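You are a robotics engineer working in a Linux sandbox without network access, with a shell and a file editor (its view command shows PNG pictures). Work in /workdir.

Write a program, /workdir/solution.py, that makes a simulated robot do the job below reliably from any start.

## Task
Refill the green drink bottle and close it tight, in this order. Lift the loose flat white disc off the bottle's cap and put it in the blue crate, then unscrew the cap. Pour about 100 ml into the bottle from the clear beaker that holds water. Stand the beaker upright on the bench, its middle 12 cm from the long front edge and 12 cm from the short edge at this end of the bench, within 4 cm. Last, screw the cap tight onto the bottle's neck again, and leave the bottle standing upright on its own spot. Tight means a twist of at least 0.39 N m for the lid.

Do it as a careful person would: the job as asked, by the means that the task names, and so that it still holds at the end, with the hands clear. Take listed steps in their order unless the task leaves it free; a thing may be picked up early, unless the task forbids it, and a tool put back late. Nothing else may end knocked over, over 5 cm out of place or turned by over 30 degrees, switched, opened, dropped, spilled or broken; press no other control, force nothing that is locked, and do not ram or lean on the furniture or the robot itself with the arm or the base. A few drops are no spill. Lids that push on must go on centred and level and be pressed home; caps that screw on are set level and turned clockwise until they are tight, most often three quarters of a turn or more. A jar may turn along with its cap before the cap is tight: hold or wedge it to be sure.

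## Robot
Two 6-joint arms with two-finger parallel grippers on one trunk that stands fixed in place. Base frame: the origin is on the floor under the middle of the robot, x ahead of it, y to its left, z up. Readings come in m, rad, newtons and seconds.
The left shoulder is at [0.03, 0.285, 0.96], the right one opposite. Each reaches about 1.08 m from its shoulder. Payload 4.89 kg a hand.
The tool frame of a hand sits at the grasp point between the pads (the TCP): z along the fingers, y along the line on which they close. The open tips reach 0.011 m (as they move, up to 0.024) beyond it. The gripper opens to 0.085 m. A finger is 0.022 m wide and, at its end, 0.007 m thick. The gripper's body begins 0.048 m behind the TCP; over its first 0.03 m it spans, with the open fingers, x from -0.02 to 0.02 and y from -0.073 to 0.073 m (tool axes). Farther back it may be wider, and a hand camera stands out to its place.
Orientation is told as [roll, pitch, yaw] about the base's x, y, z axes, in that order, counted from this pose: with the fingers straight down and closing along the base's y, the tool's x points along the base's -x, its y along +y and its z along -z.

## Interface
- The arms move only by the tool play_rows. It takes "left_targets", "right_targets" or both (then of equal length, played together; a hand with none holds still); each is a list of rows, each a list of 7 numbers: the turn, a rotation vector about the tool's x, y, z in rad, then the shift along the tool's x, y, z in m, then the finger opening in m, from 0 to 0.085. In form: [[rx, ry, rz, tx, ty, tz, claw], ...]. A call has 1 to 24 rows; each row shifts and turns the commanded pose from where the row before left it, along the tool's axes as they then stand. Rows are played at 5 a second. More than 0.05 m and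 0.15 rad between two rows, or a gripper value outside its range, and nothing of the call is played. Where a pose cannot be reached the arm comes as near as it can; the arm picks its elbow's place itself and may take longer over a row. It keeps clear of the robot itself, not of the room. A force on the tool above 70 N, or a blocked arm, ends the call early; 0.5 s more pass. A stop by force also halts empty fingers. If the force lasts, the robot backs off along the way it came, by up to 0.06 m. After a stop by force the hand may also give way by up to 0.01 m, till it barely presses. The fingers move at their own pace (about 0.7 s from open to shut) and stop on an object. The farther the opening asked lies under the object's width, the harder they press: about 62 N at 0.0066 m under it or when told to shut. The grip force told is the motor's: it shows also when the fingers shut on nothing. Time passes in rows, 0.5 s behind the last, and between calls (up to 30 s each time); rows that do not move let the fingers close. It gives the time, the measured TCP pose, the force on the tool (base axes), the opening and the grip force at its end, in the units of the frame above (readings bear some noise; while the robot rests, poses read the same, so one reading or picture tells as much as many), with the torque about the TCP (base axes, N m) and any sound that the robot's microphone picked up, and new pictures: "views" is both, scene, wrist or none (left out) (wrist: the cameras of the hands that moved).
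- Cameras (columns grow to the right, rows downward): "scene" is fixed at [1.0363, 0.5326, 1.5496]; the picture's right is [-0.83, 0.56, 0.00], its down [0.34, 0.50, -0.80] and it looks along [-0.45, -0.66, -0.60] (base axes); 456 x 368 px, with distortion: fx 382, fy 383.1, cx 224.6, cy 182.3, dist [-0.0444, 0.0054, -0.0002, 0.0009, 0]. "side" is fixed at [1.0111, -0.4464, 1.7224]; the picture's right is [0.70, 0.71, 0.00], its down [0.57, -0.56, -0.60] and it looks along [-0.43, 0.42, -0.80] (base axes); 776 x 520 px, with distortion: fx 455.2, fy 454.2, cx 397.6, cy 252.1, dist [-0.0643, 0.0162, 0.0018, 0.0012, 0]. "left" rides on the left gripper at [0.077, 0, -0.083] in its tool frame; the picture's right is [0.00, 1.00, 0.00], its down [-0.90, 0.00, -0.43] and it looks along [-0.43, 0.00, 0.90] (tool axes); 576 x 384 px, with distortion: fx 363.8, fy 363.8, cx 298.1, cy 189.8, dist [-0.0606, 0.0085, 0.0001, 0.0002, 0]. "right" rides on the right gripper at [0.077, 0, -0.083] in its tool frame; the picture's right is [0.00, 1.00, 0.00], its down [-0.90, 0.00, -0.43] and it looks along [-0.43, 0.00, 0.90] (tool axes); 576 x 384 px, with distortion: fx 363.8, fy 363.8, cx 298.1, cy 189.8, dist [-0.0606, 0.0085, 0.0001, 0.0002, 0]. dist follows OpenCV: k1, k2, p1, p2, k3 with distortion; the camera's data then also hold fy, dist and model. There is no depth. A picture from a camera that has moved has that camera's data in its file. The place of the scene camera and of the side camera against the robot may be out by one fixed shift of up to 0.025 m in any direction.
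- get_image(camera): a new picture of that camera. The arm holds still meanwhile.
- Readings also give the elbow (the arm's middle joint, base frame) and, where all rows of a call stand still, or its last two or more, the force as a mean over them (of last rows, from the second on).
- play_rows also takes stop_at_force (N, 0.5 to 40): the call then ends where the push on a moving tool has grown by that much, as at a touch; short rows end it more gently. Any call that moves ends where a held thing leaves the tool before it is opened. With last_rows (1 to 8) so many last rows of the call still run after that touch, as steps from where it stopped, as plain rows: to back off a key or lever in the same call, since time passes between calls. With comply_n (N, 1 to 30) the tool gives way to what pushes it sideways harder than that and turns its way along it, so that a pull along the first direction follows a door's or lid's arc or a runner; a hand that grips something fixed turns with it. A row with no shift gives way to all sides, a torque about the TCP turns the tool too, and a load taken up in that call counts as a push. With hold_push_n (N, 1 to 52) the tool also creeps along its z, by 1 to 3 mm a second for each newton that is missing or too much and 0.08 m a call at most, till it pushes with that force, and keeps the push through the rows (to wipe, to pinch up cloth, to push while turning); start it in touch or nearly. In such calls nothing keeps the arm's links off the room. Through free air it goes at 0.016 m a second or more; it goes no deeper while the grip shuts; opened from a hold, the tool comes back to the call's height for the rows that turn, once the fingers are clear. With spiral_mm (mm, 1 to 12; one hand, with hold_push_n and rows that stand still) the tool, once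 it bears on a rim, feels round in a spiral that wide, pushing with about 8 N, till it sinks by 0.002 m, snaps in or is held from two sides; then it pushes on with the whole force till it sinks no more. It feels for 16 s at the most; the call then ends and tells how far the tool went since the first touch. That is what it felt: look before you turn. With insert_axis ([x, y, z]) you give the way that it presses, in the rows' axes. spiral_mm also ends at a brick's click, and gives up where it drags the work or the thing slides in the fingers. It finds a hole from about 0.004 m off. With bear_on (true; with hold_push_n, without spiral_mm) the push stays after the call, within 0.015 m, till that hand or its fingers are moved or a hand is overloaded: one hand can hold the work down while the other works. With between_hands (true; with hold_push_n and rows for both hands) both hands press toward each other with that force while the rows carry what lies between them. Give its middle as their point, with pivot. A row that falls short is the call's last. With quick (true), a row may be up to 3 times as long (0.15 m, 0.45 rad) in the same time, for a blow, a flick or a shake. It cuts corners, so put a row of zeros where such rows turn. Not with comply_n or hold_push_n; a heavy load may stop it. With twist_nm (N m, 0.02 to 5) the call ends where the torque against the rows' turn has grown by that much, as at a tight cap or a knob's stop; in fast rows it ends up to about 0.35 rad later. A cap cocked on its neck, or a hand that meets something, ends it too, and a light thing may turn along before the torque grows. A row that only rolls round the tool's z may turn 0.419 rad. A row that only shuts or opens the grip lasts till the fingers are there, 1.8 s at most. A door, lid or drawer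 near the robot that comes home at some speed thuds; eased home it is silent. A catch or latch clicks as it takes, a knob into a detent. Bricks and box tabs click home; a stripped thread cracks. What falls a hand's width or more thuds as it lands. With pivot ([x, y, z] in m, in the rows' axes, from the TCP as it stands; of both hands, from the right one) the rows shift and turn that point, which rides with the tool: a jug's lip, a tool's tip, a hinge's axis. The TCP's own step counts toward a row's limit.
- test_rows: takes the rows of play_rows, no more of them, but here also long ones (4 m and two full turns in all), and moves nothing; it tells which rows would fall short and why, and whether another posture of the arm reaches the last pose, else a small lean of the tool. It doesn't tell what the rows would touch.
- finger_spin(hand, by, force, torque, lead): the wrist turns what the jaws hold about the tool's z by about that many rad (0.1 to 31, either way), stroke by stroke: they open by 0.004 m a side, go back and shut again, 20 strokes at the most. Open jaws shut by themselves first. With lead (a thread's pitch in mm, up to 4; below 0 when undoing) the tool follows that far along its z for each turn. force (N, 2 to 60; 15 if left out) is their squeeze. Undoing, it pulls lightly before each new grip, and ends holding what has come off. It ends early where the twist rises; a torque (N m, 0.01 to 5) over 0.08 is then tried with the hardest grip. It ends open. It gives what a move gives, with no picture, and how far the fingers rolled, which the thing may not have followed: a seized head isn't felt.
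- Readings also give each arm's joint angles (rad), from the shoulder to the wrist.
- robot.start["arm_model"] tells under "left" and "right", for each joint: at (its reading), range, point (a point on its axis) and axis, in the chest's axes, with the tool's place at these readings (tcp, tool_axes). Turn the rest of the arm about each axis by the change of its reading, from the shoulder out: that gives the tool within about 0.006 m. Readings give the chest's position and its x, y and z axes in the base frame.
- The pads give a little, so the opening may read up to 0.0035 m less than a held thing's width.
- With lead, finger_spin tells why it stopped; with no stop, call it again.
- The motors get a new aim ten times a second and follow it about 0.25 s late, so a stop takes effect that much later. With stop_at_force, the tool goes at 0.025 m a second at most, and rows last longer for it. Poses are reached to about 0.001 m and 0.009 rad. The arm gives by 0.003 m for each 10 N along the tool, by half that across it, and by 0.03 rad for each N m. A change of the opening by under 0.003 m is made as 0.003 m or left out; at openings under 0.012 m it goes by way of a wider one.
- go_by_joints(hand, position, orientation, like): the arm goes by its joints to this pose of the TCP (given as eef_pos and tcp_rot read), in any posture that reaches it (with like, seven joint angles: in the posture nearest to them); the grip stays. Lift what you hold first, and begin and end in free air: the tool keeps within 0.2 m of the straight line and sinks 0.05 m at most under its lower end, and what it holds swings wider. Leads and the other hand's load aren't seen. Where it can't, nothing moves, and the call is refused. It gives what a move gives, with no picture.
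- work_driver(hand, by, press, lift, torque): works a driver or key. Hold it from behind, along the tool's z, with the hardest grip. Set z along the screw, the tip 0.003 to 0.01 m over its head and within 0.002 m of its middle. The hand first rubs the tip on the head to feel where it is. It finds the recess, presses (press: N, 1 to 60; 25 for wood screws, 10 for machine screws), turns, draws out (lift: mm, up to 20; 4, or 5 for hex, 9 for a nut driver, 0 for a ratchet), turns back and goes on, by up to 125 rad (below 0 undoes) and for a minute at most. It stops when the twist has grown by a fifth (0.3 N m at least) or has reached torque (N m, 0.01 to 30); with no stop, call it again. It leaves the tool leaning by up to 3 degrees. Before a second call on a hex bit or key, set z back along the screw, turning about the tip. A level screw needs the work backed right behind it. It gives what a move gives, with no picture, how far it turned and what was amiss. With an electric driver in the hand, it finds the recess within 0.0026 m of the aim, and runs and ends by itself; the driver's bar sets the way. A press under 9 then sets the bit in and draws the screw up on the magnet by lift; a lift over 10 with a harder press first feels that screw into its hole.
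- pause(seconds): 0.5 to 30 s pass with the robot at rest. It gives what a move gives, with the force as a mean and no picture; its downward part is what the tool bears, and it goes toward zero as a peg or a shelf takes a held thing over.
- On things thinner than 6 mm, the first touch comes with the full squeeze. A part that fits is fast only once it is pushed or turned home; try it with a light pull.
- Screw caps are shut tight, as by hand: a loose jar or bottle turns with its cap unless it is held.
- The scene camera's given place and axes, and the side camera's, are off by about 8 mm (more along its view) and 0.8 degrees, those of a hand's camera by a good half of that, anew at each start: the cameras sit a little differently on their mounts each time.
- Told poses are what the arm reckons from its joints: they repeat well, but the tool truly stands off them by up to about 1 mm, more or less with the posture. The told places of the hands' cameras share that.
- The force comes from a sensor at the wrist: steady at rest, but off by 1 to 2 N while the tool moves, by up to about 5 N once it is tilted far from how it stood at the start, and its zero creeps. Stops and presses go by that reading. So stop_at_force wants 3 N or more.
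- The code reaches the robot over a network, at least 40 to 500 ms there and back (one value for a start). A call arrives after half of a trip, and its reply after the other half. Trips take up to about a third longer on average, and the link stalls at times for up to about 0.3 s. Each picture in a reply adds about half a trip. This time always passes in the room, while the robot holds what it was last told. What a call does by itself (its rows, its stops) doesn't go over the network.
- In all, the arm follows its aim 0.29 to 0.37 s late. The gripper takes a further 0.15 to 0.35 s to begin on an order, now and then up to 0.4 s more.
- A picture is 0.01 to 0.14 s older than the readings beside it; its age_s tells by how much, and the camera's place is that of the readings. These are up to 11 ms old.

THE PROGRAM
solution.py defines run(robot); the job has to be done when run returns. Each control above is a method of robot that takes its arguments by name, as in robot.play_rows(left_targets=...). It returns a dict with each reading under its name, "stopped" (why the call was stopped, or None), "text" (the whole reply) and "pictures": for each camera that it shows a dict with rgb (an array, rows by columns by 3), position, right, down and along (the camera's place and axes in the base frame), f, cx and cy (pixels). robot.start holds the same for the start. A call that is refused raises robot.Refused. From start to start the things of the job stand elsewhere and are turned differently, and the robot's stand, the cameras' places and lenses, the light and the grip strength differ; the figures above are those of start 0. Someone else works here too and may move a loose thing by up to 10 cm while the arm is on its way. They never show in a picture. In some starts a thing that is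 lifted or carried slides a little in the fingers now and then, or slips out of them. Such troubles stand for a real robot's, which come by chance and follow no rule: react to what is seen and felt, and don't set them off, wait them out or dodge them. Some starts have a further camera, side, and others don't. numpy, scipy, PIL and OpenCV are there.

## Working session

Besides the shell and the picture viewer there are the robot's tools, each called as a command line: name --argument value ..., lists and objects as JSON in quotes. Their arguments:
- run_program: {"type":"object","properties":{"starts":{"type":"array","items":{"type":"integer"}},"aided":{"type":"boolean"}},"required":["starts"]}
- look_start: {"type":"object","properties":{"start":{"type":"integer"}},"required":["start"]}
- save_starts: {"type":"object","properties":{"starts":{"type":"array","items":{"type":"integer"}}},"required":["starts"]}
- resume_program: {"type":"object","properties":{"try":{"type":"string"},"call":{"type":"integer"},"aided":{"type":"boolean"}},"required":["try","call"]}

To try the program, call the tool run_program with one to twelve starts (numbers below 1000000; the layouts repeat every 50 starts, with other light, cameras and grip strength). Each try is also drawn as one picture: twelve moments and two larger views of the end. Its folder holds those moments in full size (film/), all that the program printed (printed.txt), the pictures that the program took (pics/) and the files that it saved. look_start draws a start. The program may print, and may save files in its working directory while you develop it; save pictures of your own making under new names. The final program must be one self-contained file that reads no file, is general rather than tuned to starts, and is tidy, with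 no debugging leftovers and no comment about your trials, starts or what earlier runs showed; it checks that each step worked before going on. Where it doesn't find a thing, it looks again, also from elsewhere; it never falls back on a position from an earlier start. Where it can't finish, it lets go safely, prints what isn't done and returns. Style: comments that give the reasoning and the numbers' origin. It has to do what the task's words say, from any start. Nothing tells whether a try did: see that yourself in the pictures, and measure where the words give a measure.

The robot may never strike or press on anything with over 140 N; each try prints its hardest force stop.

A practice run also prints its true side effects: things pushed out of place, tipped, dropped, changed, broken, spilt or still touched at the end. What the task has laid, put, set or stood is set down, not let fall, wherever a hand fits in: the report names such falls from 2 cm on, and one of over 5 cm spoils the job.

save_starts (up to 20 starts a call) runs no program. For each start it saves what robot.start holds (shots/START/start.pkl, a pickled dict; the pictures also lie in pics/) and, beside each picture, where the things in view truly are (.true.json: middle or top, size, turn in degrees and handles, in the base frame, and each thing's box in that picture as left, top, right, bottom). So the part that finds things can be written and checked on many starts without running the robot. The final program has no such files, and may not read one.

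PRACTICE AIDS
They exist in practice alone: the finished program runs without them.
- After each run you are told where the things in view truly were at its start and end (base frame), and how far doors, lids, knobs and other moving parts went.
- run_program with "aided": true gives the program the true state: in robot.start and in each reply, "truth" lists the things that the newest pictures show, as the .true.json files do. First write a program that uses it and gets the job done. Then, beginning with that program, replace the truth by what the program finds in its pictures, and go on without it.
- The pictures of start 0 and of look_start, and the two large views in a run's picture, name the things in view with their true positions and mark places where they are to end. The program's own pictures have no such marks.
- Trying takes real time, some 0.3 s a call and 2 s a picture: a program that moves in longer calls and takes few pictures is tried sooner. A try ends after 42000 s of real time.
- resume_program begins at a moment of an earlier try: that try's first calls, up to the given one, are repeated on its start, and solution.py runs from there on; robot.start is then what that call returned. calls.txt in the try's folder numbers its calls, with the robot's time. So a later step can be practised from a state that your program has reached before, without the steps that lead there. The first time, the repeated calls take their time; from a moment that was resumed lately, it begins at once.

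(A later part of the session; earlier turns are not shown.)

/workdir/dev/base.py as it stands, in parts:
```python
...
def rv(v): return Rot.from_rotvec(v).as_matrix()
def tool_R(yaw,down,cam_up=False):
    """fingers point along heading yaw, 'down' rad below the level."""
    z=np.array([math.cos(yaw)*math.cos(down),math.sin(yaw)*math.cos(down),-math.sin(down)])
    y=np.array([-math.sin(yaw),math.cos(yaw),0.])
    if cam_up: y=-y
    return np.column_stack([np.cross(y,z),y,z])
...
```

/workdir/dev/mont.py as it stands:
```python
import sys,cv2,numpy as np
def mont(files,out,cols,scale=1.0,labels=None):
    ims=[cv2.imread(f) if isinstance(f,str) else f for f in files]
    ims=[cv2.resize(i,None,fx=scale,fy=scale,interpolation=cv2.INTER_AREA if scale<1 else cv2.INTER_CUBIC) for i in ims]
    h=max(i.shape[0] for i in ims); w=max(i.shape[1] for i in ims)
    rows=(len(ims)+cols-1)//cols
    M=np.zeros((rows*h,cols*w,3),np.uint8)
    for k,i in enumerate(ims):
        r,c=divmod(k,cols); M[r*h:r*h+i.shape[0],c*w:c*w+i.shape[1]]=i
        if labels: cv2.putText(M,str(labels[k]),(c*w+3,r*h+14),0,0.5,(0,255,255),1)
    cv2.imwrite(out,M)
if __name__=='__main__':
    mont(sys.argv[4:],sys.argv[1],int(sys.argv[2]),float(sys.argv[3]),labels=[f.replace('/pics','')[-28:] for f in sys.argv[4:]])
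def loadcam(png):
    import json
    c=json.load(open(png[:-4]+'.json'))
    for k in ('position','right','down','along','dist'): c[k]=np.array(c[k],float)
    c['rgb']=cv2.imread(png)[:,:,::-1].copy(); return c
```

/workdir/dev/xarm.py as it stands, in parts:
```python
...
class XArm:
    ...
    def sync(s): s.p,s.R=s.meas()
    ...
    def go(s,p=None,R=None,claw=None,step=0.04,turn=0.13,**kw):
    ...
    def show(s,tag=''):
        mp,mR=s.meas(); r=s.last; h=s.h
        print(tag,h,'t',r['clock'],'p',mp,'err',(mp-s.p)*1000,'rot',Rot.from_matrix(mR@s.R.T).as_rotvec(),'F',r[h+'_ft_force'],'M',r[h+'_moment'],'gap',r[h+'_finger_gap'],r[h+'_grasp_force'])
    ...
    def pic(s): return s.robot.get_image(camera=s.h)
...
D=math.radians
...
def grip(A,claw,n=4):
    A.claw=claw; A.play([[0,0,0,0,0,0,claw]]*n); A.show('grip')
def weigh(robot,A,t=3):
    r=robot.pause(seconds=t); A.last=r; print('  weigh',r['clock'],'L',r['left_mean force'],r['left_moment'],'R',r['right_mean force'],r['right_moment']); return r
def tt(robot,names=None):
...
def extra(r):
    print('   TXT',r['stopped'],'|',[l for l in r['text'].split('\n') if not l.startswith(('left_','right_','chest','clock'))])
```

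run_program --starts '[11]' --aided true

```text
start 11: the program ran to its end; ended at 92 s after 75 calls; force stops 0; side effects: drink was pushed out of place; drink is still touched; drink/cap is still touched; picture: runs/005_start11/film.png
truly, at the start (base frame, m): plastic lid middle [0.91, -0.065, 1.014], turned -90.0 degrees; sample crate middle [0.671, -0.171, 0.83], turned -99.0 degrees; drink bottle middle [0.91, -0.065, 0.892], turned -35.0 degrees; beaker middle [0.659, 0.269, 0.841], turned -147.0 degrees; lab bench middle [0.977, -1.565, 0.39], turned -90.0 degrees
truly, at the end (base frame, m): plastic lid middle [0.619, -0.133, 0.789], turned -33.0 degrees; sample crate middle [0.671, -0.171, 0.83], turned -99.0 degrees; drink bottle middle [0.621, 0.08, 1.041], turned -38.0 degrees; beaker middle [0.659, 0.269, 0.841], turned -147.0 degrees; lab bench middle [0.977, -1.565, 0.39], turned -90.0 degrees; lid middle [0.621, 0.08, 1.149], turned 3.0 degrees; sample bag middle [0.755, -0.117, 0.845], turned -9.0 degrees; sample bag middle [0.759, -0.132, 0.848], turned -9.0 degrees; sample bag middle [0.761, -0.156, 0.841], turned -9.0 degrees; drinking glass middle [0.889, 0.121, 0.838], turned -90.0 degrees; sample bag middle [0.747, -0.17, 0.843], turned -9.0 degrees; sample bag middle [0.749, -0.198, 0.834], turned -9.0 degrees; sample bag middle [0.753, -0.212, 0.839], turned -9.0 degrees; sample bag middle [0.737, -0.234, 0.833], turned -9.0 degrees
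1] F [-0.8, 1.2, 0.9] M [-0.05, -0.04, 0.02] gap 0.0372 52.8
   T {'name': 'plastic lid', 'centre': [0.619, -0.133, 0.789], 'size': [0.074, 0.074, 0.011], 'yaw': -33.0, 'tilt': 0, 'foot_top_z': [0.784, 0.795]}
   T {'name': 'drink bottle', 'centre': [0.621, 0.08, 1.041], 'size': [0.064, 0.064, 0.225], 'yaw': -38.0, 'tilt': 0, 'foot_top_z': [0.929, 1.154]}
   T {'name': 'beaker', 'centre': [0.659, 0.269, 0.841], 'size': [0.092, 0.09, 0.122], 'yaw': -147.0, 'tilt': 0, 'foot_top_z': [0.78, 0.902]}
   T {'name': 'lid', 'centre': [0.621, 0.08, 1.149], 'size': [0.038, 0.038, 0.016], 'yaw': -38.0, 'tilt': 0, 'foot_top_z': [1.141, 1.157]}
left hand would fall short: row 6 (row 6: joint 6 at its end (1 is at the shoulder); short by 0.002 m and 0.297 rad; another posture of the arm reaches the last pose)
every row is in reach
 left t 84.5 p [0.6202 0.0804 1.1646] err [0.2 0.4 0.6] rot [ 0.0009  0.0035 -0.0189] F [0.7, 2.4, -0.2] M [-0.13, 0.0, -0.72] gap 0.0372 52.8
[1.3, -0.1, -2.9] [0.33, -0.27, 0.68]
 left t 86.0 p [0.6205 0.0797 1.1647] err [ 0.5 -0.3  0.7] rot [-0.0002  0.0028 -0.0129] F [0.3, -0.5, 0.6] M [-0.12, 0.01, -0.54] gap 0.0372 53.0
[1.6, 2.2, -2.8] [0.23, -0.28, 0.45]
 left t 87.5 p [0.6205 0.0798 1.1646] err [ 0.5 -0.2  0.6] rot [-0.0005  0.0028 -0.0059] F [-0.5, 1.1, 0.7] M [-0.16, 0.01, -0.3] gap 0.0372 52.9
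[1.9, 1.1, -2.8] [0.27, -0.24, 0.2]
 left t 89.0 p [0.6205 0.0798 1.1647] err [ 0.5 -0.2  0.7] rot [-0.0008  0.0027 -0.0019] F [0.5, 0.8, 0.6] M [-0.16, 0.05, -0.08] gap 0.0372 52.6
[1.8, 1.4, -2.5] [0.22, -0.24, 0.0]
 left t 90.5 p [0.6207 0.0798 1.1647] err [ 0.7 -0.2  0.7] rot [-0.0019  0.0007 -0.0009] F [0.0, 0.8, 0.4] M [-0.16, 0.0, -0.04] gap 0.0372 52.7
[1.8, 1.2, -2.3] [0.22, -0.2, -0.01]
 left t 92.0 p [0.6208 0.0797 1.1648] err [ 0.8 -0.3  0.8] rot [-0.0019  0.0005 -0.0029] F [-0.3, 0.1, 0.6] M [-0.04, -0.06, -0.05] gap 0.0372 52.8
[1.9, 1.2, -2.4] [0.23, -0.22, 0.01]
   T {'name': 'plastic lid', 'centre': [0.619, -0.133, 0.789], 'size': [0.074, 0.074, 0.011], 'yaw': -33.0, 'tilt': 0, 'foot_top_z': [0.784, 0.795]}
   T {'name': 'drink bottle', 'centre': [0.621, 0.08, 1.041], 'size': [0.064, 0.064, 0.225], 'yaw': -38.0, 'tilt': 0, 'foot_top_z': [0.929, 1.154]}
   T {'name': 'beaker', 'centre': [0.659, 0.269, 0.841], 'size': [0.092, 0.09, 0.122], 'yaw': -147.0, 'tilt': 0, 'foot_top_z': [0.78, 0.902]}
   T {'name': 'lid', 'centre': [0.621, 0.08, 1.149], 'size': [0.038, 0.038, 0.016], 'yaw': 3.0, 'tilt': 0, 'foot_top_z': [1.141, 1.158]}
```

```bash
cd /workdir; head -62 runs/005_start11/printed.txt | grep -v "beaker\|drink bottle" | sed 's/rot \[[^]]*\]//' | cut -c1-200; python3 dev/mont.py /tmp/a.png 5 0.62 $(ls runs/005_start11/pics/*_{left,right}.png | grep -v /000_ | sort) runs/005_start11/film/11*
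```

```text
 right t 3.1 p [ 0.8737 -0.0793  1.1077] err [-0.1712  0.297   0.4153]  F [0.6, 1.2, 0.0] M [-0.11, 0.05, -0.09] gap 0.0852 0.2
 right t 4.4 p [ 0.8909 -0.0721  1.0519] err [-0.3827  0.4623 -0.0667]  F [0.2, 0.7, 0.1] M [-0.04, 0.0, -0.07] gap 0.0852 0.3
 right t 6.2 p [ 0.9086 -0.065   1.0169] err [-0.0941  0.5276  0.2512]  F [0.5, 1.1, -0.1] M [-0.09, 0.04, -0.09] gap 0.0852 0.2
grip right t 7.9 p [ 0.9087 -0.0651  1.0167] err [0.0059 0.4276 0.0512]  F [0.7, 1.1, -0.4] M [-0.09, 0.05, -0.08] gap 0.0792 0.0
grip right t 9.4 p [ 0.9086 -0.0651  1.0167] err [-0.0941  0.4276  0.0512]  F [0.4, 0.7, 0.0] M [-0.05, 0.04, -0.07] gap 0.0764 0.0
grip right t 10.9 p [ 0.9086 -0.0651  1.0166] err [-0.0941  0.4276 -0.0488]  F [0.3, 1.0, -0.2] M [-0.07, 0.02, -0.09] gap 0.0736 1.4
 right t 12.6 p [ 0.9084 -0.065   1.0672] err [-0.2941  0.5276  0.5512]  F [0.3, 1.4, -1.1] M [-0.11, -0.03, -0.14] gap 0.0736 0.9
   T {'name': 'plastic lid', 'centre': [0.91, -0.065, 1.064], 'size': [0.074, 0.074, 0.011], 'yaw': -90.0, 'tilt': 0, 'foot_top_z': [1.058, 1.069]}
   T {'name': 'lid', 'centre': [1.052, -0.247, 0.86], 'size': [0.078, 0.078, 0.01], 'yaw': -90.0, 'tilt': 0, 'foot_top_z': [0.855, 0.865]}
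 right t 15.5 p [ 0.6182 -0.1323  1.0597] err [-0.2071 -0.0038 -0.3   ]  F [0.7, 0.3, -0.2] M [-0.04, 0.12, 0.0] gap 0.0736 0.8
 right t 18.7 p [ 0.6188 -0.1316  0.8302] err [0.3929 0.6962 0.2   ]  F [-0.2, 0.0, 0.4] M [0.01, -0.02, -0.01] gap 0.0736 0.9
STOP stopped in row 8 (right hand): the force on the tool changed by as much as was asked; the commanded pose now lies on the row's line, as far along as the tool got
 right t 21.1 p [ 0.6191 -0.1318  0.7997] err [0. 0. 0.]  F [-0.2, 0.1, 1.8] M [-0.05, -0.07, -0.01] gap 0.0736 1.3
   TXT stopped in row 8 (right hand): the force on the tool changed by as much as was asked; the commanded pose now lies on the row's line, as far along as the tool got | ["right joints allow a turn a
   T {'name': 'plastic lid', 'centre': [0.62, -0.133, 0.794], 'size': [0.074, 0.074, 0.011], 'yaw': -32.0, 'tilt': 7, 'foot_top_z': [0.782, 0.805]}
grip right t 23.4 p [ 0.6191 -0.1318  0.7997] err [0. 0. 0.]  F [-0.2, 0.3, 0.3] M [-0.04, -0.03, -0.01] gap 0.0852 0.1
 right t 26.0 p [ 0.6177 -0.1321  1.0497] err [-0.7071  0.1962 -0.3   ]  F [0.1, -0.1, -0.9] M [0.02, 0.02, -0.03] gap 0.0852 0.1
   T {'name': 'plastic lid', 'centre': [0.619, -0.133, 0.789], 'size': [0.074, 0.074, 0.011], 'yaw': -33.0, 'tilt': 0, 'foot_top_z': [0.784, 0.795]}
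   T {'name': 'lid', 'centre': [0.91, -0.065, 1.0], 'size': [0.038, 0.038, 0.016], 'yaw': -35.0, 'tilt': 0, 'foot_top_z': [0.992, 1.008]}
 right t 28.3 p [ 0.5999 -0.3001  1.2001] err [-0.1 -0.1  0.1]  F [0.2, 0.5, -0.1] M [-0.07, 0.06, -0.03] gap 0.0852 0.1
J right t 31.7 p [ 0.65   -0.2499  1.1496] err [ 0.   0.1 -0.4]  F [2.5, 1.8, -1.7] M [0.2, -0.16, -0.08] gap 0.0852 0.1
[-0.251, 0.072, 0.0, 1.703, -0.182, -0.747, -0.291] None
 right t 34.2 p [ 0.8355 -0.1165  0.9839] err [-0.1234  0.579  -0.429 ]  F [1.6, 1.6, -1.6] M [0.17, -0.18, -0.12] gap 0.0852 0.1
 right t 35.9 p [ 0.8829 -0.0837  0.9445] err [-0.1978  0.1371  0.7002]  F [1.7, 1.2, -2.3] M [0.25, -0.29, -0.08] gap 0.0852 0.1
 right t 38.2 p [ 0.9068 -0.0673  0.9212] err [-0.035  -0.0839  0.1647]  F [1.9, 1.0, -2.0] M [0.23, -0.22, -0.03] gap 0.0852 0.1
  weigh 41.9 L [0.25, -0.13, 1.35] [0.03, 0.04, -0.03] R [2.1, 1.26, -1.97] [0.22, -0.21, -0.06]
grip right t 43.8 p [ 0.9067 -0.0674  0.9215] err [-0.135  -0.1839  0.4647]  F [2.2, 1.1, -2.0] M [0.24, -0.21, -0.02] gap 0.0684 0.0
grip right t 45.3 p [ 0.9067 -0.0674  0.9215] err [-0.135  -0.1839  0.4647]  F [2.1, 1.4, -2.0] M [0.22, -0.22, -0.05] gap 0.0652 0.1
grip right t 46.8 p [ 0.9067 -0.0674  0.9215] err [-0.135  -0.1839  0.4647]  F [2.2, 1.1, -2.1] M [0.25, -0.22, -0.02] gap 0.0624 0.5
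grip right t 48.7 p [ 0.9067 -0.0674  0.9216] err [-0.135  -0.1839  0.5647]  F [2.2, 1.4, -1.7] M [0.21, -0.2, -0.04] gap 0.0596 21.2
   T {'name': 'plastic lid', 'centre': [0.619, -0.133, 0.789], 'size': [0.074, 0.074, 0.011], 'yaw': -33.0, 'tilt': 0, 'foot_top_z': [0.784, 0.795]}
   T {'name': 'lid', 'centre': [0.911, -0.065, 1.0], 'size': [0.038, 0.038, 0.016], 'yaw': -36.0, 'tilt': 0, 'foot_top_z': [0.992, 1.008]}
 right t 50.4 p [ 0.9068 -0.0675  0.9411] err [-0.035  -0.2839  0.0647]  F [2.3, 0.9, -2.7] M [0.26, -0.24, -0.01] gap 0.0596 21.3
  weigh 54.0 L [0.23, -0.12, 1.38] [-0.01, 0.02, -0.04] R [2.3, 0.93, -2.65] [0.27, -0.24, -0.03]
 right t 56.1 p [ 0.9064 -0.0678  1.0708] err [-0.435  -0.5839 -0.2353]  F [1.7, 1.4, -2.8] M [0.23, -0.27, -0.1] gap 0.0596 21.1
 right t 59.4 p [0.6166 0.0766 1.0707] err [-0.235  -1.1839 -0.3353]  F [1.6, 0.6, -2.7] M [0.29, -0.26, -0.04] gap 0.0592 19.9
  weigh 63.1 L [-0.33, 0.29, 0.66] [-0.06, -0.05, -0.01] R [2.02, 0.67, -2.47] [0.26, -0.18, 0.02]
  weigh 66.7 L [-0.34, 0.3, 0.68] [-0.01, -0.05, -0.01] R [2.07, 0.7, -2.42] [0.27, -0.21, -0.01]
  weigh 70.3 L [-0.33, 0.31, 0.67] [-0.06, -0.01, -0.01] R [2.05, 0.69, -2.38] [0.26, -0.19, 0.0]
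  weigh 73.8 L [-0.32, 0.31, 0.66] [-0.06, -0.02, -0.02] R [2.07, 0.65, -2.4] [0.26, -0.21, -0.04]
   T {'name': 'plastic lid', 'centre': [0.619, -0.133, 0.789], 'size': [0.074, 0.074, 0.011], 'yaw': -33.0, 'tilt': 0, 'foot_top_z': [0.784, 0.795]}
   T {'name': 'lid', 'centre': [0.621, 0.08, 1.149], 'size': [0.038, 0.038, 0.016], 'yaw': -38.0, 'tilt': 0, 'foot_top_z': [1.141, 1.157]}
 left t 76.4 p [0.6204 0.0794 1.2407] err [ 0.4 -0.6  0.7]  F [0.2, 1.4, 0.5] M [-0.24, 0.04, -0.01] gap 0.0852 0.1
 left t 78.3 p [0.6207 0.0799 1.2003] err [ 0.7 -0.1  0.3]  F [0.6, 0.3, 0.6] M [-0.07, 0.08, -0.01] gap 0.0552 0.2
 left t 79.9 p [0.6203 0.0798 1.1646] err [ 0.3 -0.2  0.6]  F [-0.5, 0.5, 0.3] M [-0.07, -0.05, 0.0] gap 0.0552 0.0
grip left t 82.5 p [0.6203 0.0799 1.1646] err [ 0.3 -0.1  0.6]  F [-0.8, 1.2, 0.9] M [-0.05, -0.04, 0.02] gap 0.0372 52.8
   T {'name': 'plastic lid', 'centre': [0.619, -0.133, 0.789], 'size': [0.074, 0.074, 0.011], 'yaw': -33.0, 'tilt': 0, 'foot_top_z': [0.784, 0.795]}
   T {'name': 'lid', 'centre': [0.621, 0.08, 1.149], 'size': [0.038, 0.038, 0.016], 'yaw': -38.0, 'tilt': 0, 'foot_top_z': [1.141, 1.157]}
left hand would fall short: row 6 (row 6: joint 6 at its end (1 is at the shoulder); short by 0.002 m and 0.297 rad; another posture of the arm reaches the last pose)
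every row is in reach
```

View /tmp/a.png

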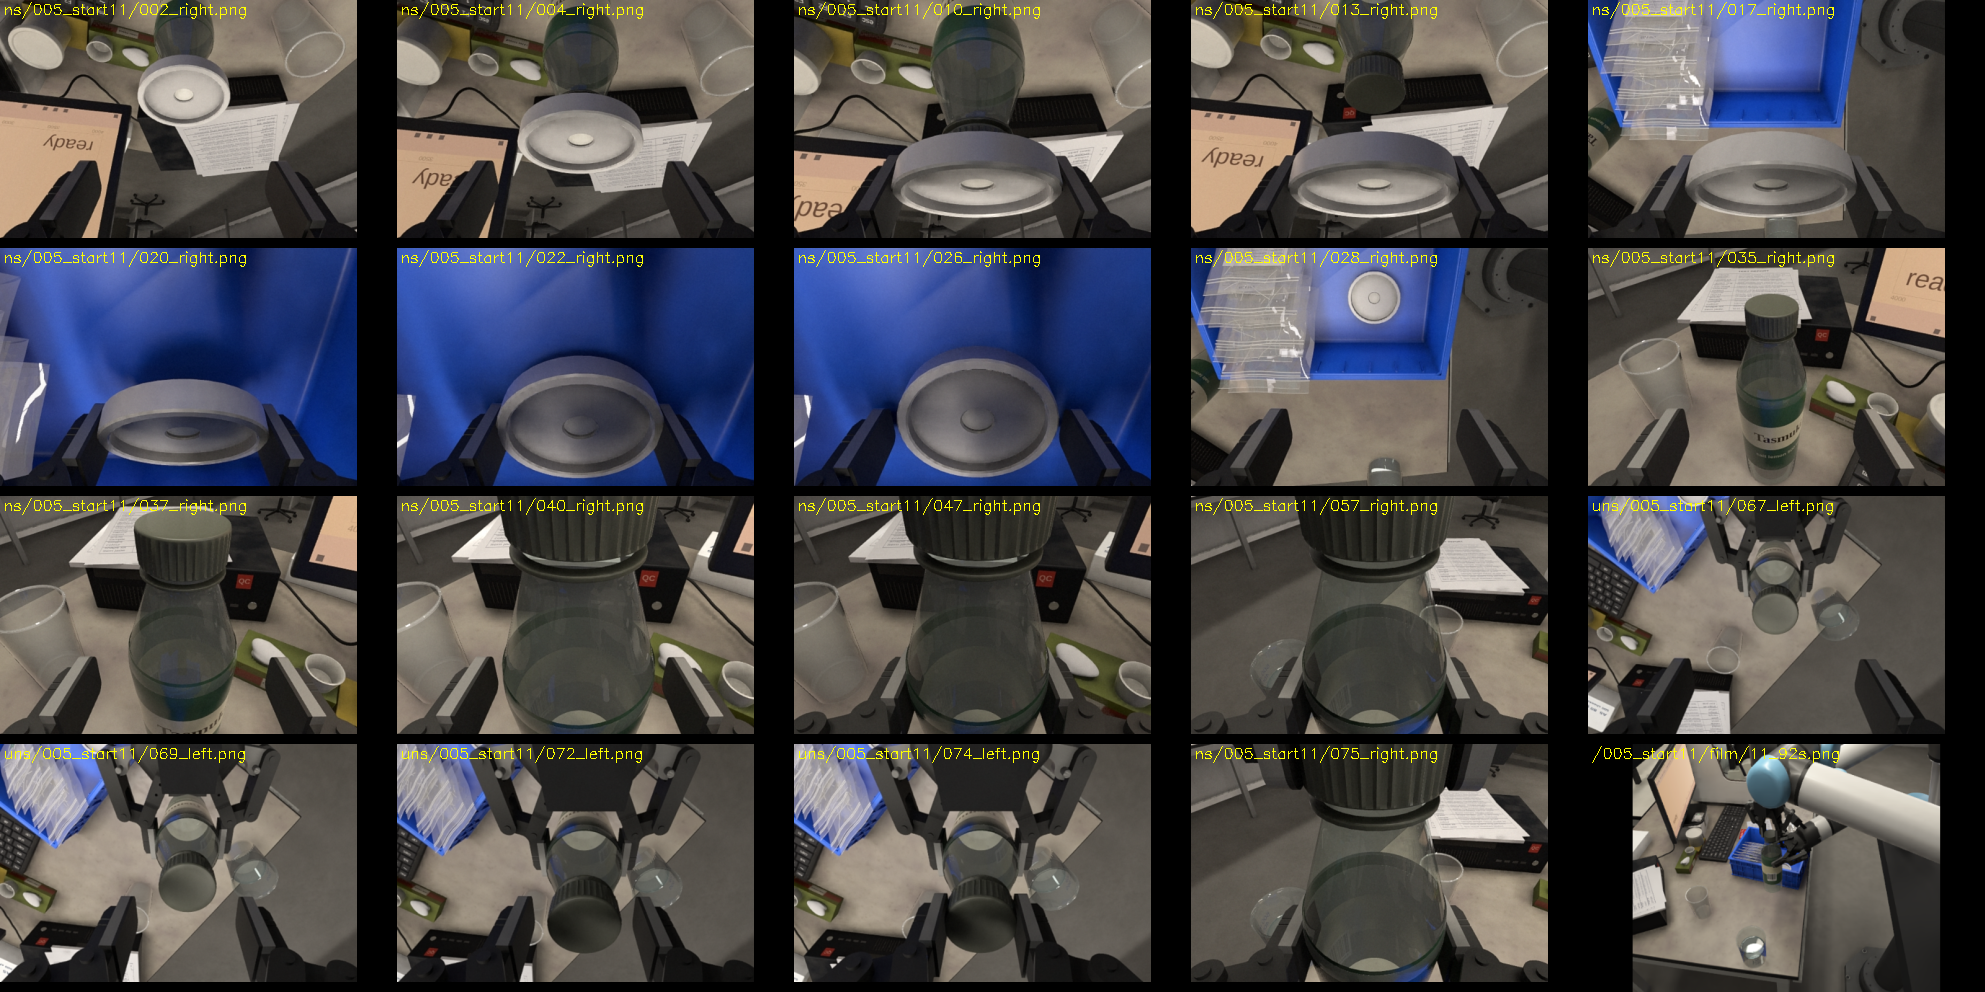

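```bash
cd /workdir; cat > /tmp/main.py <<'E'
def run(robot):
    L=XArm(robot,'left'); A=XArm(robot,'right'); L.claw=0.02; A.claw=0.055
    def lid():
        r=robot.get_image(camera='left')
        for t in r['truth']['things'] if isinstance(r['truth'],dict) else r['truth']:
            if t['name'] in('lid','drink bottle') and abs(t['centre'][0]-0.62)<0.05: print('    ',t['name'],t['centre'],t['yaw'],t['tilt'],t['foot_top_z'])
    for i in range(3):
        L.go(L.p+Z*0.0002,R=rv(Z*0.42)@L.R,turn=0.1); print(L.last['left_joint angles'][-1],L.last['right_ft_force'],L.last['right_moment']); lid()
    r=robot.finger_spin(hand='left',by=-9,force=40,lead=-3); extra(r); L.last=r; L.sync(); L.show(); print(r['left_joint angles']); lid()
    A.pic()
    r=L.go(L.p+0.03*Z,step=0.003,stop_at_force=4); extra(r); lid(); A.pic()
E
cat dev/base.py dev/xarm.py /tmp/main.py > solution.py; tail -3 runs/005_start11/calls.txt
```

```text
73 92.0 s play_rows
74 92.1 s get_image
75 92.2 s get_image
```

resume_program --try "005_start11" --call 73 --aided true

```text
start 11: the program ran to its end; ended at 119 s after 12 calls; force stops 0; side effects: drink was pushed out of place; drink is still touched; drink/cap is still touched; picture: runs/006_start11/film.png
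truly, at the start (base frame, m): plastic lid middle [0.91, -0.065, 1.014], turned -90.0 degrees; sample crate middle [0.671, -0.171, 0.83], turned -99.0 degrees; drink bottle middle [0.91, -0.065, 0.892], turned -35.0 degrees; beaker middle [0.659, 0.269, 0.841], turned -147.0 degrees; lab bench middle [0.977, -1.565, 0.39], turned -90.0 degrees
truly, at the end (base frame, m): plastic lid middle [0.619, -0.133, 0.789], turned -33.0 degrees; sample crate middle [0.671, -0.171, 0.83], turned -99.0 degrees; drink bottle middle [0.621, 0.08, 1.042], turned -38.0 degrees; beaker middle [0.659, 0.269, 0.841], turned -147.0 degrees; lab bench middle [0.977, -1.565, 0.39], turned -90.0 degrees; lid middle [0.621, 0.08, 1.186], turned -125.0 degrees; sample bag middle [0.755, -0.117, 0.845], turned -9.0 degrees; sample bag middle [0.759, -0.132, 0.848], turned -9.0 degrees; sample bag middle [0.761, -0.156, 0.841], turned -9.0 degrees; drinking glass middle [0.889, 0.121, 0.838], turned -90.0 degrees; sample bag middle [0.747, -0.17, 0.843], turned -9.0 degrees; sample bag middle [0.749, -0.198, 0.834], turned -9.0 degrees; sample bag middle [0.753, -0.212, 0.839], turned -9.0 degrees; sample bag middle [0.737, -0.234, 0.833], turned -9.0 degrees
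 left t 93.7 p [0.6206 0.0797 1.1648] err [-0.3 -0.1 -0.2] rot [ 0.0005 -0.003   0.005 ] F [1.9, 0.6, 2.2] M [-0.07, -0.08, -0.07] gap 0.0372 52.4
2.093 [-0.1, 0.5, -4.5] [0.25, -0.34, 0.05]
     drink bottle [0.62, 0.08, 1.041] -38.0 0 [0.928, 1.153]
     lid [0.62, 0.08, 1.149] 27.0 0 [1.141, 1.157]
 left t 95.6 p [0.6209 0.0798 1.1653] err [0.  0.  0.1] rot [ 0.0006 -0.0044  0.003 ] F [1.9, 1.1, 2.9] M [-0.14, -0.03, -0.08] gap 0.0372 52.5
2.512 [-0.1, 0.8, -4.2] [0.2, -0.23, -0.01]
     drink bottle [0.62, 0.08, 1.041] -38.0 0 [0.929, 1.153]
     lid [0.62, 0.08, 1.15] 51.0 0 [1.142, 1.158]
 left t 97.4 p [0.6213 0.0802 1.1652] err [ 0.4  0.4 -0.2] rot [ 0.0015 -0.0033  0.002 ] F [3.4, 1.0, 2.7] M [-0.09, -0.18, -0.04] gap 0.0372 53.1
2.929 [-1.0, 1.1, -4.7] [0.22, -0.29, -0.01]
     drink bottle [0.62, 0.08, 1.041] -38.0 0 [0.928, 1.153]
     lid [0.619, 0.08, 1.15] 75.0 0 [1.142, 1.158]
   TXT it has come off its thread and is still held | ['fingers rolled: -2.793', 'strokes: 2', 'stopped: it has come off its thread and is still held']
 left t 115.6 p [0.6211 0.0813 1.1725] err [0. 0. 0.] rot [0. 0. 0.] F [0.6, 0.4, 0.3] M [-0.08, 0.11, -0.03] gap 0.0372 53.2
[0.337, 0.365, 0.0, 1.061, 1.433, 1.569, 2.574]
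     drink bottle [0.621, 0.08, 1.042] -38.0 0 [0.929, 1.154]
     lid [0.621, 0.08, 1.157] -125.0 0 [1.149, 1.165]
 left t 118.8 p [0.6213 0.0812 1.2019] err [ 0.2 -0.1 -0.6] rot [0. 0. 0.] F [0.5, 0.7, 0.5] M [-0.1, 0.07, -0.03] gap 0.0372 52.8
   TXT None | ["left joints allow a turn about the tool's z of: [5.585, -0.349]"]
     drink bottle [0.621, 0.08, 1.042] -38.0 0 [0.929, 1.154]
     lid [0.621, 0.08, 1.186] -125.0 0 [1.178, 1.195]
```

```bash
cd /workdir; tail -2 runs/006_start11/calls.txt; cat > /tmp/main.py <<'E'
def run(robot):
    L=XArm(robot,'left'); A=XArm(robot,'right'); L.claw=0.02; A.claw=0.055
    W=A.p.copy()
    L.go(L.p+0.03*Z); L.pic()
    A.go(W+[0,-0.25,0.01],step=0.025)
    L.go([0.74,0.13,1.2],tool_R(0,D(90)))
    L.go([0.74,0.13,0.82],step=0.03)
    r=L.go([0.74,0.13,0.795],step=0.004,stop_at_force=4); L.sync(); L.pic()
    grip(L,0.055); L.go(L.p+0.08*Z); L.pic(); L.go(L.p+0.1*Z,claw=0.04)
    b=np.array([0.659,0.269,0.902]); u=np.array([math.cos(D(-45)),math.sin(D(-45)),0])
    R=tool_R(D(45),D(90)); g=b+0.0405*u-0.006*Z
    L.go(g+0.1*Z,R); L.pic()
    L.go(g+0.04*Z); L.pic()
    L.go(g,step=0.008,stop_at_force=4); L.pic(); weigh(robot,L,2)
    for c in (0.012,0.0): grip(L,c)
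    L.pic(); tt(robot,['beaker']); weigh(robot,L,2)
    L.go(g+0.02*Z,step=0.005); weigh(robot,L,2); L.pic(); tt(robot,['beaker','lid'])
    L.go(g+0.3*Z,step=0.015)
    A.go(W,step=0.025)
    M=np.array([0.621,0.08,1.154]); ax=np.cross(u,Z)
    lip_t=R.T@(b-0.045*u-g); print('lip',lip_t)
    def pose(th,off,h):
        Rt=rv(ax*D(th))@R
        return M+off*u+h*Z-Rt@lip_t,Rt
    L.go(g+0.46*Z,step=0.015)
    L.go(*pose(0,0.06,0.16),step=0.015)
    L.go(*pose(35,0.03,0.06),step=0.01,turn=0.05); tt(robot,['beaker']); L.pic()
    L.go(*pose(42,0.004,0.022),step=0.005,turn=0.03); T=tt(robot,['beaker','drink bottle']); L.pic(); A.pic(); print(L.last['left_joint angles'])
    weigh(robot,L,3)
E
cat dev/base.py dev/xarm.py /tmp/main.py > solution.py
```

```text
84 118.8 s get_image
85 119.0 s get_image
```

resume_program --try "006_start11" --call 85 --aided true

```text
start 11: the program ran to its end; ended at 179 s after 43 calls; force stops 0; side effects: water jug tipped; drink was pushed out of place; drink is still touched; water jug is still touched; picture: runs/007_start11/film.png
truly, at the start (base frame, m): plastic lid middle [0.91, -0.065, 1.014], turned -90.0 degrees; sample crate middle [0.671, -0.171, 0.83], turned -99.0 degrees; drink bottle middle [0.91, -0.065, 0.892], turned -35.0 degrees; beaker middle [0.659, 0.269, 0.841], turned -147.0 degrees; lab bench middle [0.977, -1.565, 0.39], turned -90.0 degrees
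truly, at the end (base frame, m): plastic lid middle [0.619, -0.133, 0.789], turned -33.0 degrees; sample crate middle [0.671, -0.171, 0.83], turned -99.0 degrees; drink bottle middle [0.616, 0.077, 1.04], turned -40.0 degrees; beaker middle [0.647, 0.262, 1.182], turned -140.0 degrees; lab bench middle [0.977, -1.565, 0.39], turned -90.0 degrees; lid middle [0.739, 0.13, 0.788], turned 103.0 degrees; sample bag middle [0.755, -0.117, 0.845], turned -9.0 degrees; sample bag middle [0.759, -0.132, 0.848], turned -9.0 degrees; sample bag middle [0.761, -0.156, 0.841], turned -9.0 degrees; drinking glass middle [0.889, 0.121, 0.838], turned -90.0 degrees; sample bag middle [0.747, -0.17, 0.843], turned -9.0 degrees; sample bag middle [0.749, -0.198, 0.834], turned -9.0 degrees; sample bag middle [0.753, -0.212, 0.839], turned -9.0 degrees; sample bag middle [0.737, -0.234, 0.833], turned -9.0 degrees

grip left t 150.1 p [0.6874 0.2413 0.8976] err [-0.2378  0.9378  1.6   ] rot [ 0.0156  0.0155 -0.0034] F [-2.1, 1.2, 4.6] M [0.48, 0.49, -0.03] gap 0.0076 53.2
   T {'name': 'beaker', 'centre': [0.659, 0.269, 0.842], 'size': [0.092, 0.09, 0.122], 'yaw': -147.0, 'tilt': 1, 'foot_top_z': [0.78, 0.903]}
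  weigh 153.1 L [-1.98, 1.61, 4.56] [0.39, 0.51, -0.03] R [2.28, 1.15, -2.46] [0.26, -0.22, -0.01]
 left t 154.8 p [0.6877 0.2406 0.9158] err [ 0.0622  0.2378 -0.2   ] rot [-0.0028 -0.0028 -0.0054] F [-0.6, 0.6, -3.4] M [-0.17, -0.16, 0.01] gap 0.0072 52.3
  weigh 157.4 L [-0.47, 0.71, -3.29] [-0.24, -0.12, 0.0] R [2.24, 1.14, -2.46] [0.26, -0.24, -0.03]
   T {'name': 'beaker', 'centre': [0.663, 0.264, 0.856], 'size': [0.092, 0.09, 0.122], 'yaw': -147.0, 'tilt': 6, 'foot_top_z': [0.79, 0.923]}
   T {'name': 'lid', 'centre': [0.739, 0.13, 0.788], 'size': [0.038, 0.038, 0.016], 'yaw': 103.0, 'tilt': 0, 'foot_top_z': [0.78, 0.796]}
 left t 162.2 p [0.6876 0.2404 1.1948] err [-0.0378  0.0378 -1.2   ] rot [-0.0028 -0.0028 -0.0054] F [-0.3, 1.1, -3.4] M [-0.26, -0.11, 0.0] gap 0.0068 52.8
 right t 165.2 p [0.6161 0.0772 1.0708] err [-0.5  0.2 -0.2] rot [-0.     0.    -0.001] F [1.9, 0.9, -2.6] M [0.24, -0.24, -0.03] gap 0.0588 18.6
lip [ 0.      0.0855 -0.006 ]
 left t 167.9 p [0.6877 0.2408 1.3347] err [  0.0622   0.4378 -21.3   ] rot [-0.0021 -0.0078 -0.0054] F [-0.8, 0.6, -3.4] M [-0.17, -0.18, -0.01] gap 0.0068 52.8
 left t 169.0 p [0.6888 0.2201 1.3289] err [-35.084 242.984  20.9  ] rot [-0.0036 -0.0092 -0.0054] F [0.3, 1.8, -2.8] M [-0.35, -0.02, -0.03] gap 0.0068 52.9
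 left t 172.4 p [0.6587 0.2495 1.2782] err [-35.4707 242.6707  20.0741] rot [ 0.0027 -0.0072 -0.0014] F [-0.3, 0.7, -3.1] M [-0.11, 0.09, -0.05] gap 0.0068 52.3
   T {'name': 'beaker', 'centre': [0.663, 0.246, 1.21], 'size': [0.092, 0.09, 0.122], 'yaw': -141.0, 'tilt': 41, 'foot_top_z': [1.131, 1.288]}
 left t 175.3 p [0.6365 0.2722 1.2493] err [-35.0961 242.7961  20.5482] rot [ 0.0007 -0.0078 -0.0004] F [-0.5, 0.4, -3.3] M [-0.06, 0.07, -0.02] gap 0.0068 52.8
   T {'name': 'drink bottle', 'centre': [0.616, 0.077, 1.04], 'size': [0.064, 0.064, 0.225], 'yaw': -40.0, 'tilt': 15, 'foot_top_z': [0.921, 1.158]}
   T {'name': 'beaker', 'centre': [0.647, 0.262, 1.182], 'size': [0.092, 0.09, 0.122], 'yaw': -140.0, 'tilt': 48, 'foot_top_z': [1.104, 1.259]}
[-0.222, -0.094, 0.0, 1.662, 2.023, 0.969, 0.705]
  weigh 179.4 L [-0.81, 0.31, -3.68] [-0.11, 0.03, 0.0] R [2.19, 1.17, -2.37] [0.22, -0.18, -0.05]
```

```bash
cd /workdir; head -22 runs/007_start11/printed.txt | sed 's/rot \[[^]]*\]//' | cut -c1-170; python3 dev/mont.py /tmp/a.png 5 0.62 $(ls runs/007_start11/pics/*_{left,right}.png | grep -v /000_ | sort) runs/007_start11/film/{02,05,11}*
```

```text
 left t 120.0 p [0.6203 0.0812 1.2322] err [-0.8 -0.3  0.2]  F [0.7, 0.5, -0.1] M [-0.09, 0.11, -0.02] gap 0.0372 52.5
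 right t 123.0 p [ 0.6158 -0.1727  1.0807] err [-0.8  0.3 -0.3]  F [1.7, 1.4, -2.7] M [0.26, -0.27, -0.1] gap 0.0588 19.4
 left t 127.3 p [0.7399 0.13   1.2   ] err [-0.1  0.   0. ]  F [-0.1, 0.5, -0.4] M [-0.1, 0.0, -0.01] gap 0.0372 53.1
 left t 130.6 p [0.7403 0.1298 0.8209] err [ 0.3 -0.2  0.9]  F [-0.6, 1.1, 0.0] M [-0.18, -0.07, -0.02] gap 0.0372 53.0
STOP stopped in row 7 (left hand): the force on the tool changed by as much as was asked; the commanded pose now lies on the row's line, as far along as the tool got
 left t 132.6 p [0.74   0.13   0.8027] err [0. 0. 0.]  F [-0.6, 1.2, 2.3] M [-0.15, -0.03, -0.02] gap 0.0372 52.6
grip left t 134.8 p [0.74   0.1299 0.8027] err [ 0.  -0.1  0. ]  F [-0.5, 0.8, 0.6] M [-0.12, -0.04, -0.01] gap 0.0548 0.0
 left t 136.0 p [0.74   0.1298 0.8828] err [ 0.  -0.2  0.1]  F [-0.8, 0.6, 0.0] M [-0.09, -0.1, 0.0] gap 0.0548 0.1
 left t 137.4 p [0.7399 0.1297 0.9832] err [-0.1 -0.3  0.5]  F [-0.8, 0.9, -0.1] M [-0.14, -0.1, -0.02] gap 0.0396 0.0
 left t 139.5 p [0.6875 0.241  0.9959] err [-0.1378  0.6378 -0.1   ]  F [-0.9, 0.6, -0.2] M [-0.11, -0.11, -0.02] gap 0.0396 0.0
 left t 140.8 p [0.6875 0.2405 0.9359] err [-0.1378  0.1378 -0.1   ]  F [0.5, 0.1, 0.7] M [-0.04, 0.08, 0.0] gap 0.0396 0.0
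 left t 143.2 p [0.688  0.2405 0.8962] err [0.3622 0.1378 0.2   ]  F [-0.1, 1.1, 0.3] M [-0.18, 0.0, -0.02] gap 0.0396 0.0
  weigh 145.9 L [0.14, 0.85, 0.48] [-0.13, 0.04, -0.02] R [2.27, 1.15, -2.43] [0.25, -0.21, -0.05]
grip left t 147.8 p [0.688  0.2405 0.896 ] err [0.3622 0.1378 0.    ]  F [0.3, 1.0, 0.4] M [-0.15, 0.06, -0.01] gap 0.0116 0.1
grip left t 150.1 p [0.6874 0.2413 0.8976] err [-0.2378  0.9378  1.6   ]  F [-2.1, 1.2, 4.6] M [0.48, 0.49, -0.03] gap 0.0076 53.2
   T {'name': 'beaker', 'centre': [0.659, 0.269, 0.842], 'size': [0.092, 0.09, 0.122], 'yaw': -147.0, 'tilt': 1, 'foot_top_z': [0.78, 0.903]}
  weigh 153.1 L [-1.98, 1.61, 4.56] [0.39, 0.51, -0.03] R [2.28, 1.15, -2.46] [0.26, -0.22, -0.01]
 left t 154.8 p [0.6877 0.2406 0.9158] err [ 0.0622  0.2378 -0.2   ]  F [-0.6, 0.6, -3.4] M [-0.17, -0.16, 0.01] gap 0.0072 52.3
  weigh 157.4 L [-0.47, 0.71, -3.29] [-0.24, -0.12, 0.0] R [2.24, 1.14, -2.46] [0.26, -0.24, -0.03]
   T {'name': 'beaker', 'centre': [0.663, 0.264, 0.856], 'size': [0.092, 0.09, 0.122], 'yaw': -147.0, 'tilt': 6, 'foot_top_z': [0.79, 0.923]}
   T {'name': 'lid', 'centre': [0.739, 0.13, 0.788], 'size': [0.038, 0.038, 0.016], 'yaw': 103.0, 'tilt': 0, 'foot_top_z': [0.78, 0.796]}
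 left t 162.2 p [0.6876 0.2404 1.1948] err [-0.0378  0.0378 -1.2   ]  F [-0.3, 1.1, -3.4] M [-0.26, -0.11, 0.0] gap 0.0068 52.8
```

View /tmp/a.png

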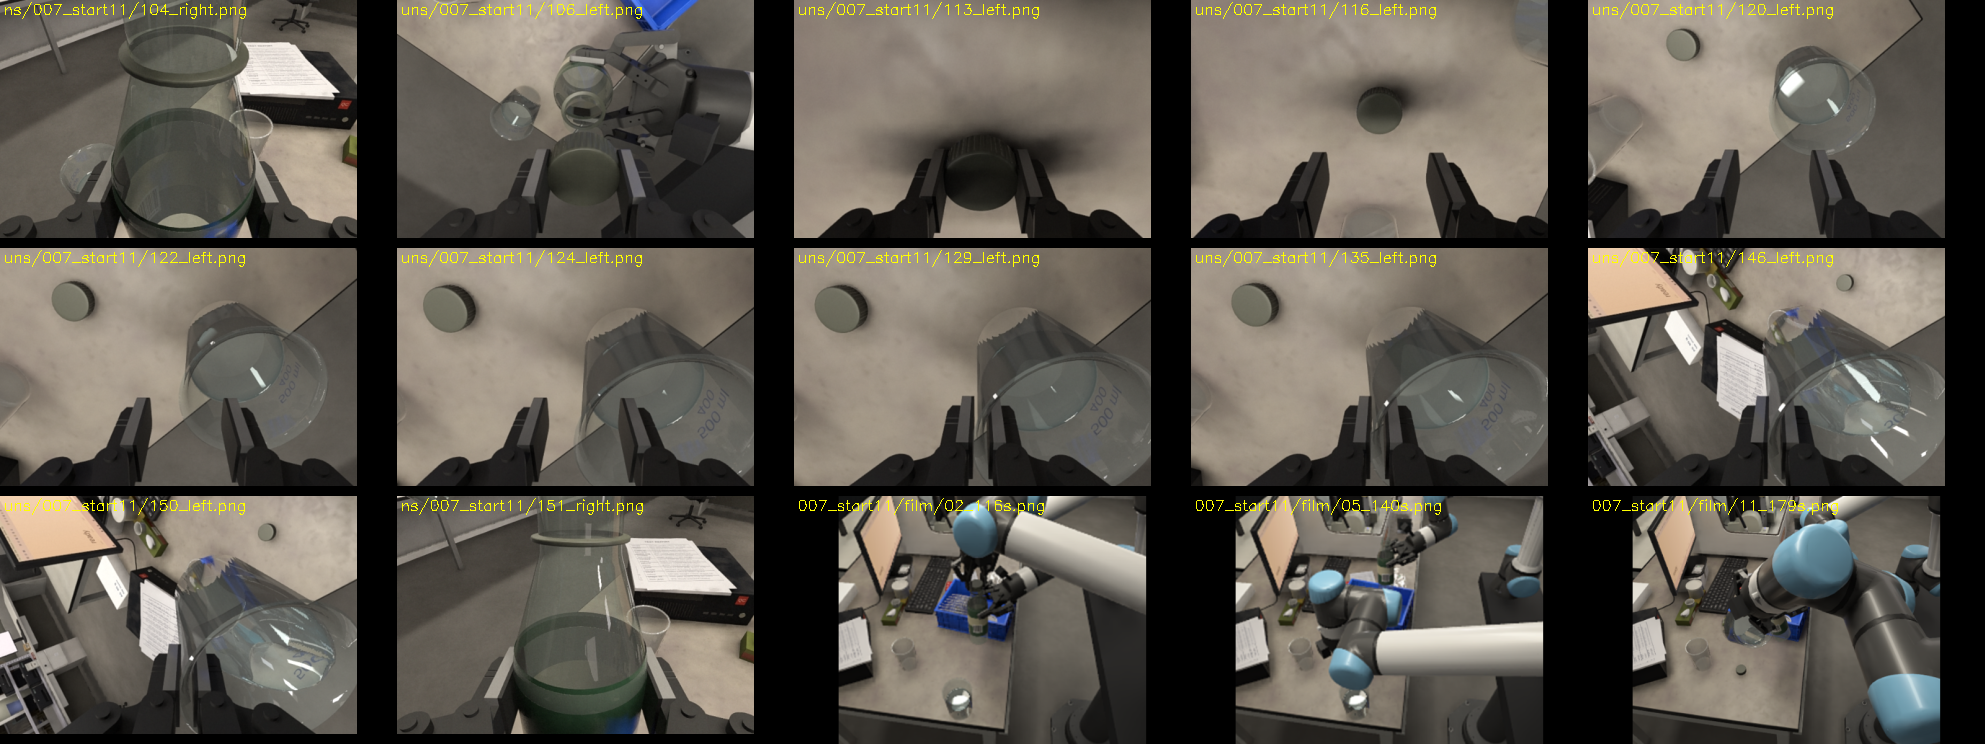

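```bash
cd /workdir; cat >> dev/xarm.py <<'E'
def see(robot,cam,names):
    r=robot.get_image(camera=cam)
    for t in r['truth']['things'] if isinstance(r['truth'],dict) else r['truth']:
        if t['name'] in names and t['centre'][0]<1.02: print('    ',r['clock'],t['name'],t['centre'],t['yaw'],t['tilt'],t['foot_top_z'])
E
cat > /tmp/main.py <<'E'
def run(robot):
    L=XArm(robot,'left'); A=XArm(robot,'right'); L.claw=0.02; A.claw=0.055
    W=A.p.copy(); B=['drink bottle']
    L.go(L.p+0.03*Z); see(robot,'right',B)
    A.go(W+[0,-0.25,0.01],step=0.025); see(robot,'right',B)
    for i in range(4):
        robot.pause(seconds=10); see(robot,'right',B)
    for i in range(3):
        A.go(W,step=0.025); see(robot,'right',B)
        A.go(W+[0,-0.25,0.01],step=0.025); see(robot,'right',B)
E
cat dev/base.py dev/xarm.py /tmp/main.py > solution.py
```

```text
(no output)
```

resume_program --try "006_start11" --call 85 --aided true

```text
start 11: the program crashed; ended at 120 s after 2 calls; force stops 0; side effects: drink was pushed out of place; drink is still touched; drink/cap is still touched; picture: runs/008_start11/film.png
truly, at the start (base frame, m): plastic lid middle [0.91, -0.065, 1.014], turned -90.0 degrees; sample crate middle [0.671, -0.171, 0.83], turned -99.0 degrees; drink bottle middle [0.91, -0.065, 0.892], turned -35.0 degrees; beaker middle [0.659, 0.269, 0.841], turned -147.0 degrees; lab bench middle [0.977, -1.565, 0.39], turned -90.0 degrees
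truly, at the end (base frame, m): plastic lid middle [0.619, -0.133, 0.789], turned -33.0 degrees; sample crate middle [0.671, -0.171, 0.83], turned -99.0 degrees; drink bottle middle [0.621, 0.08, 1.042], turned -38.0 degrees; beaker middle [0.659, 0.269, 0.841], turned -147.0 degrees; lab bench middle [0.977, -1.565, 0.39], turned -90.0 degrees; lid middle [0.621, 0.08, 1.216], turned -125.0 degrees; sample bag middle [0.755, -0.117, 0.845], turned -9.0 degrees; sample bag middle [0.759, -0.132, 0.848], turned -9.0 degrees; sample bag middle [0.761, -0.156, 0.841], turned -9.0 degrees; drinking glass middle [0.889, 0.121, 0.838], turned -90.0 degrees; sample bag middle [0.747, -0.17, 0.843], turned -9.0 degrees; sample bag middle [0.749, -0.198, 0.834], turned -9.0 degrees; sample bag middle [0.753, -0.212, 0.839], turned -9.0 degrees; sample bag middle [0.737, -0.234, 0.833], turned -9.0 degrees
 left t 119.9 p [0.621  0.0812 1.232 ] err [-0.4 -0.1  0. ] rot [ 0.0003  0.0028 -0.    ] F [0.3, 0.3, 0.0] M [-0.06, 0.05, -0.02] gap 0.0372 52.8
Traceback (most recent call last):
  File "solution.py", line 106, in run
    L.go(L.p+0.03*Z); see(robot,'right',B)
                      ~~~^^^^^^^^^^^^^^^^^
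  File "solution.py", line 102, in see
    if t['name'] in names and t['centre'][0]<1.02: print('    ',r['clock'],t['name'],t['centre'],t['yaw'],t['tilt'],t['foot_top_z'])
                                                                ~^^^^^^^^^
KeyError: 'clock'
```

```bash
cd /workdir; sed -i "s/r\['clock'\],t\['name'\]/t['name']/" dev/xarm.py; cat dev/base.py dev/xarm.py /tmp/main.py > solution.py
```

```text
(no output)
```

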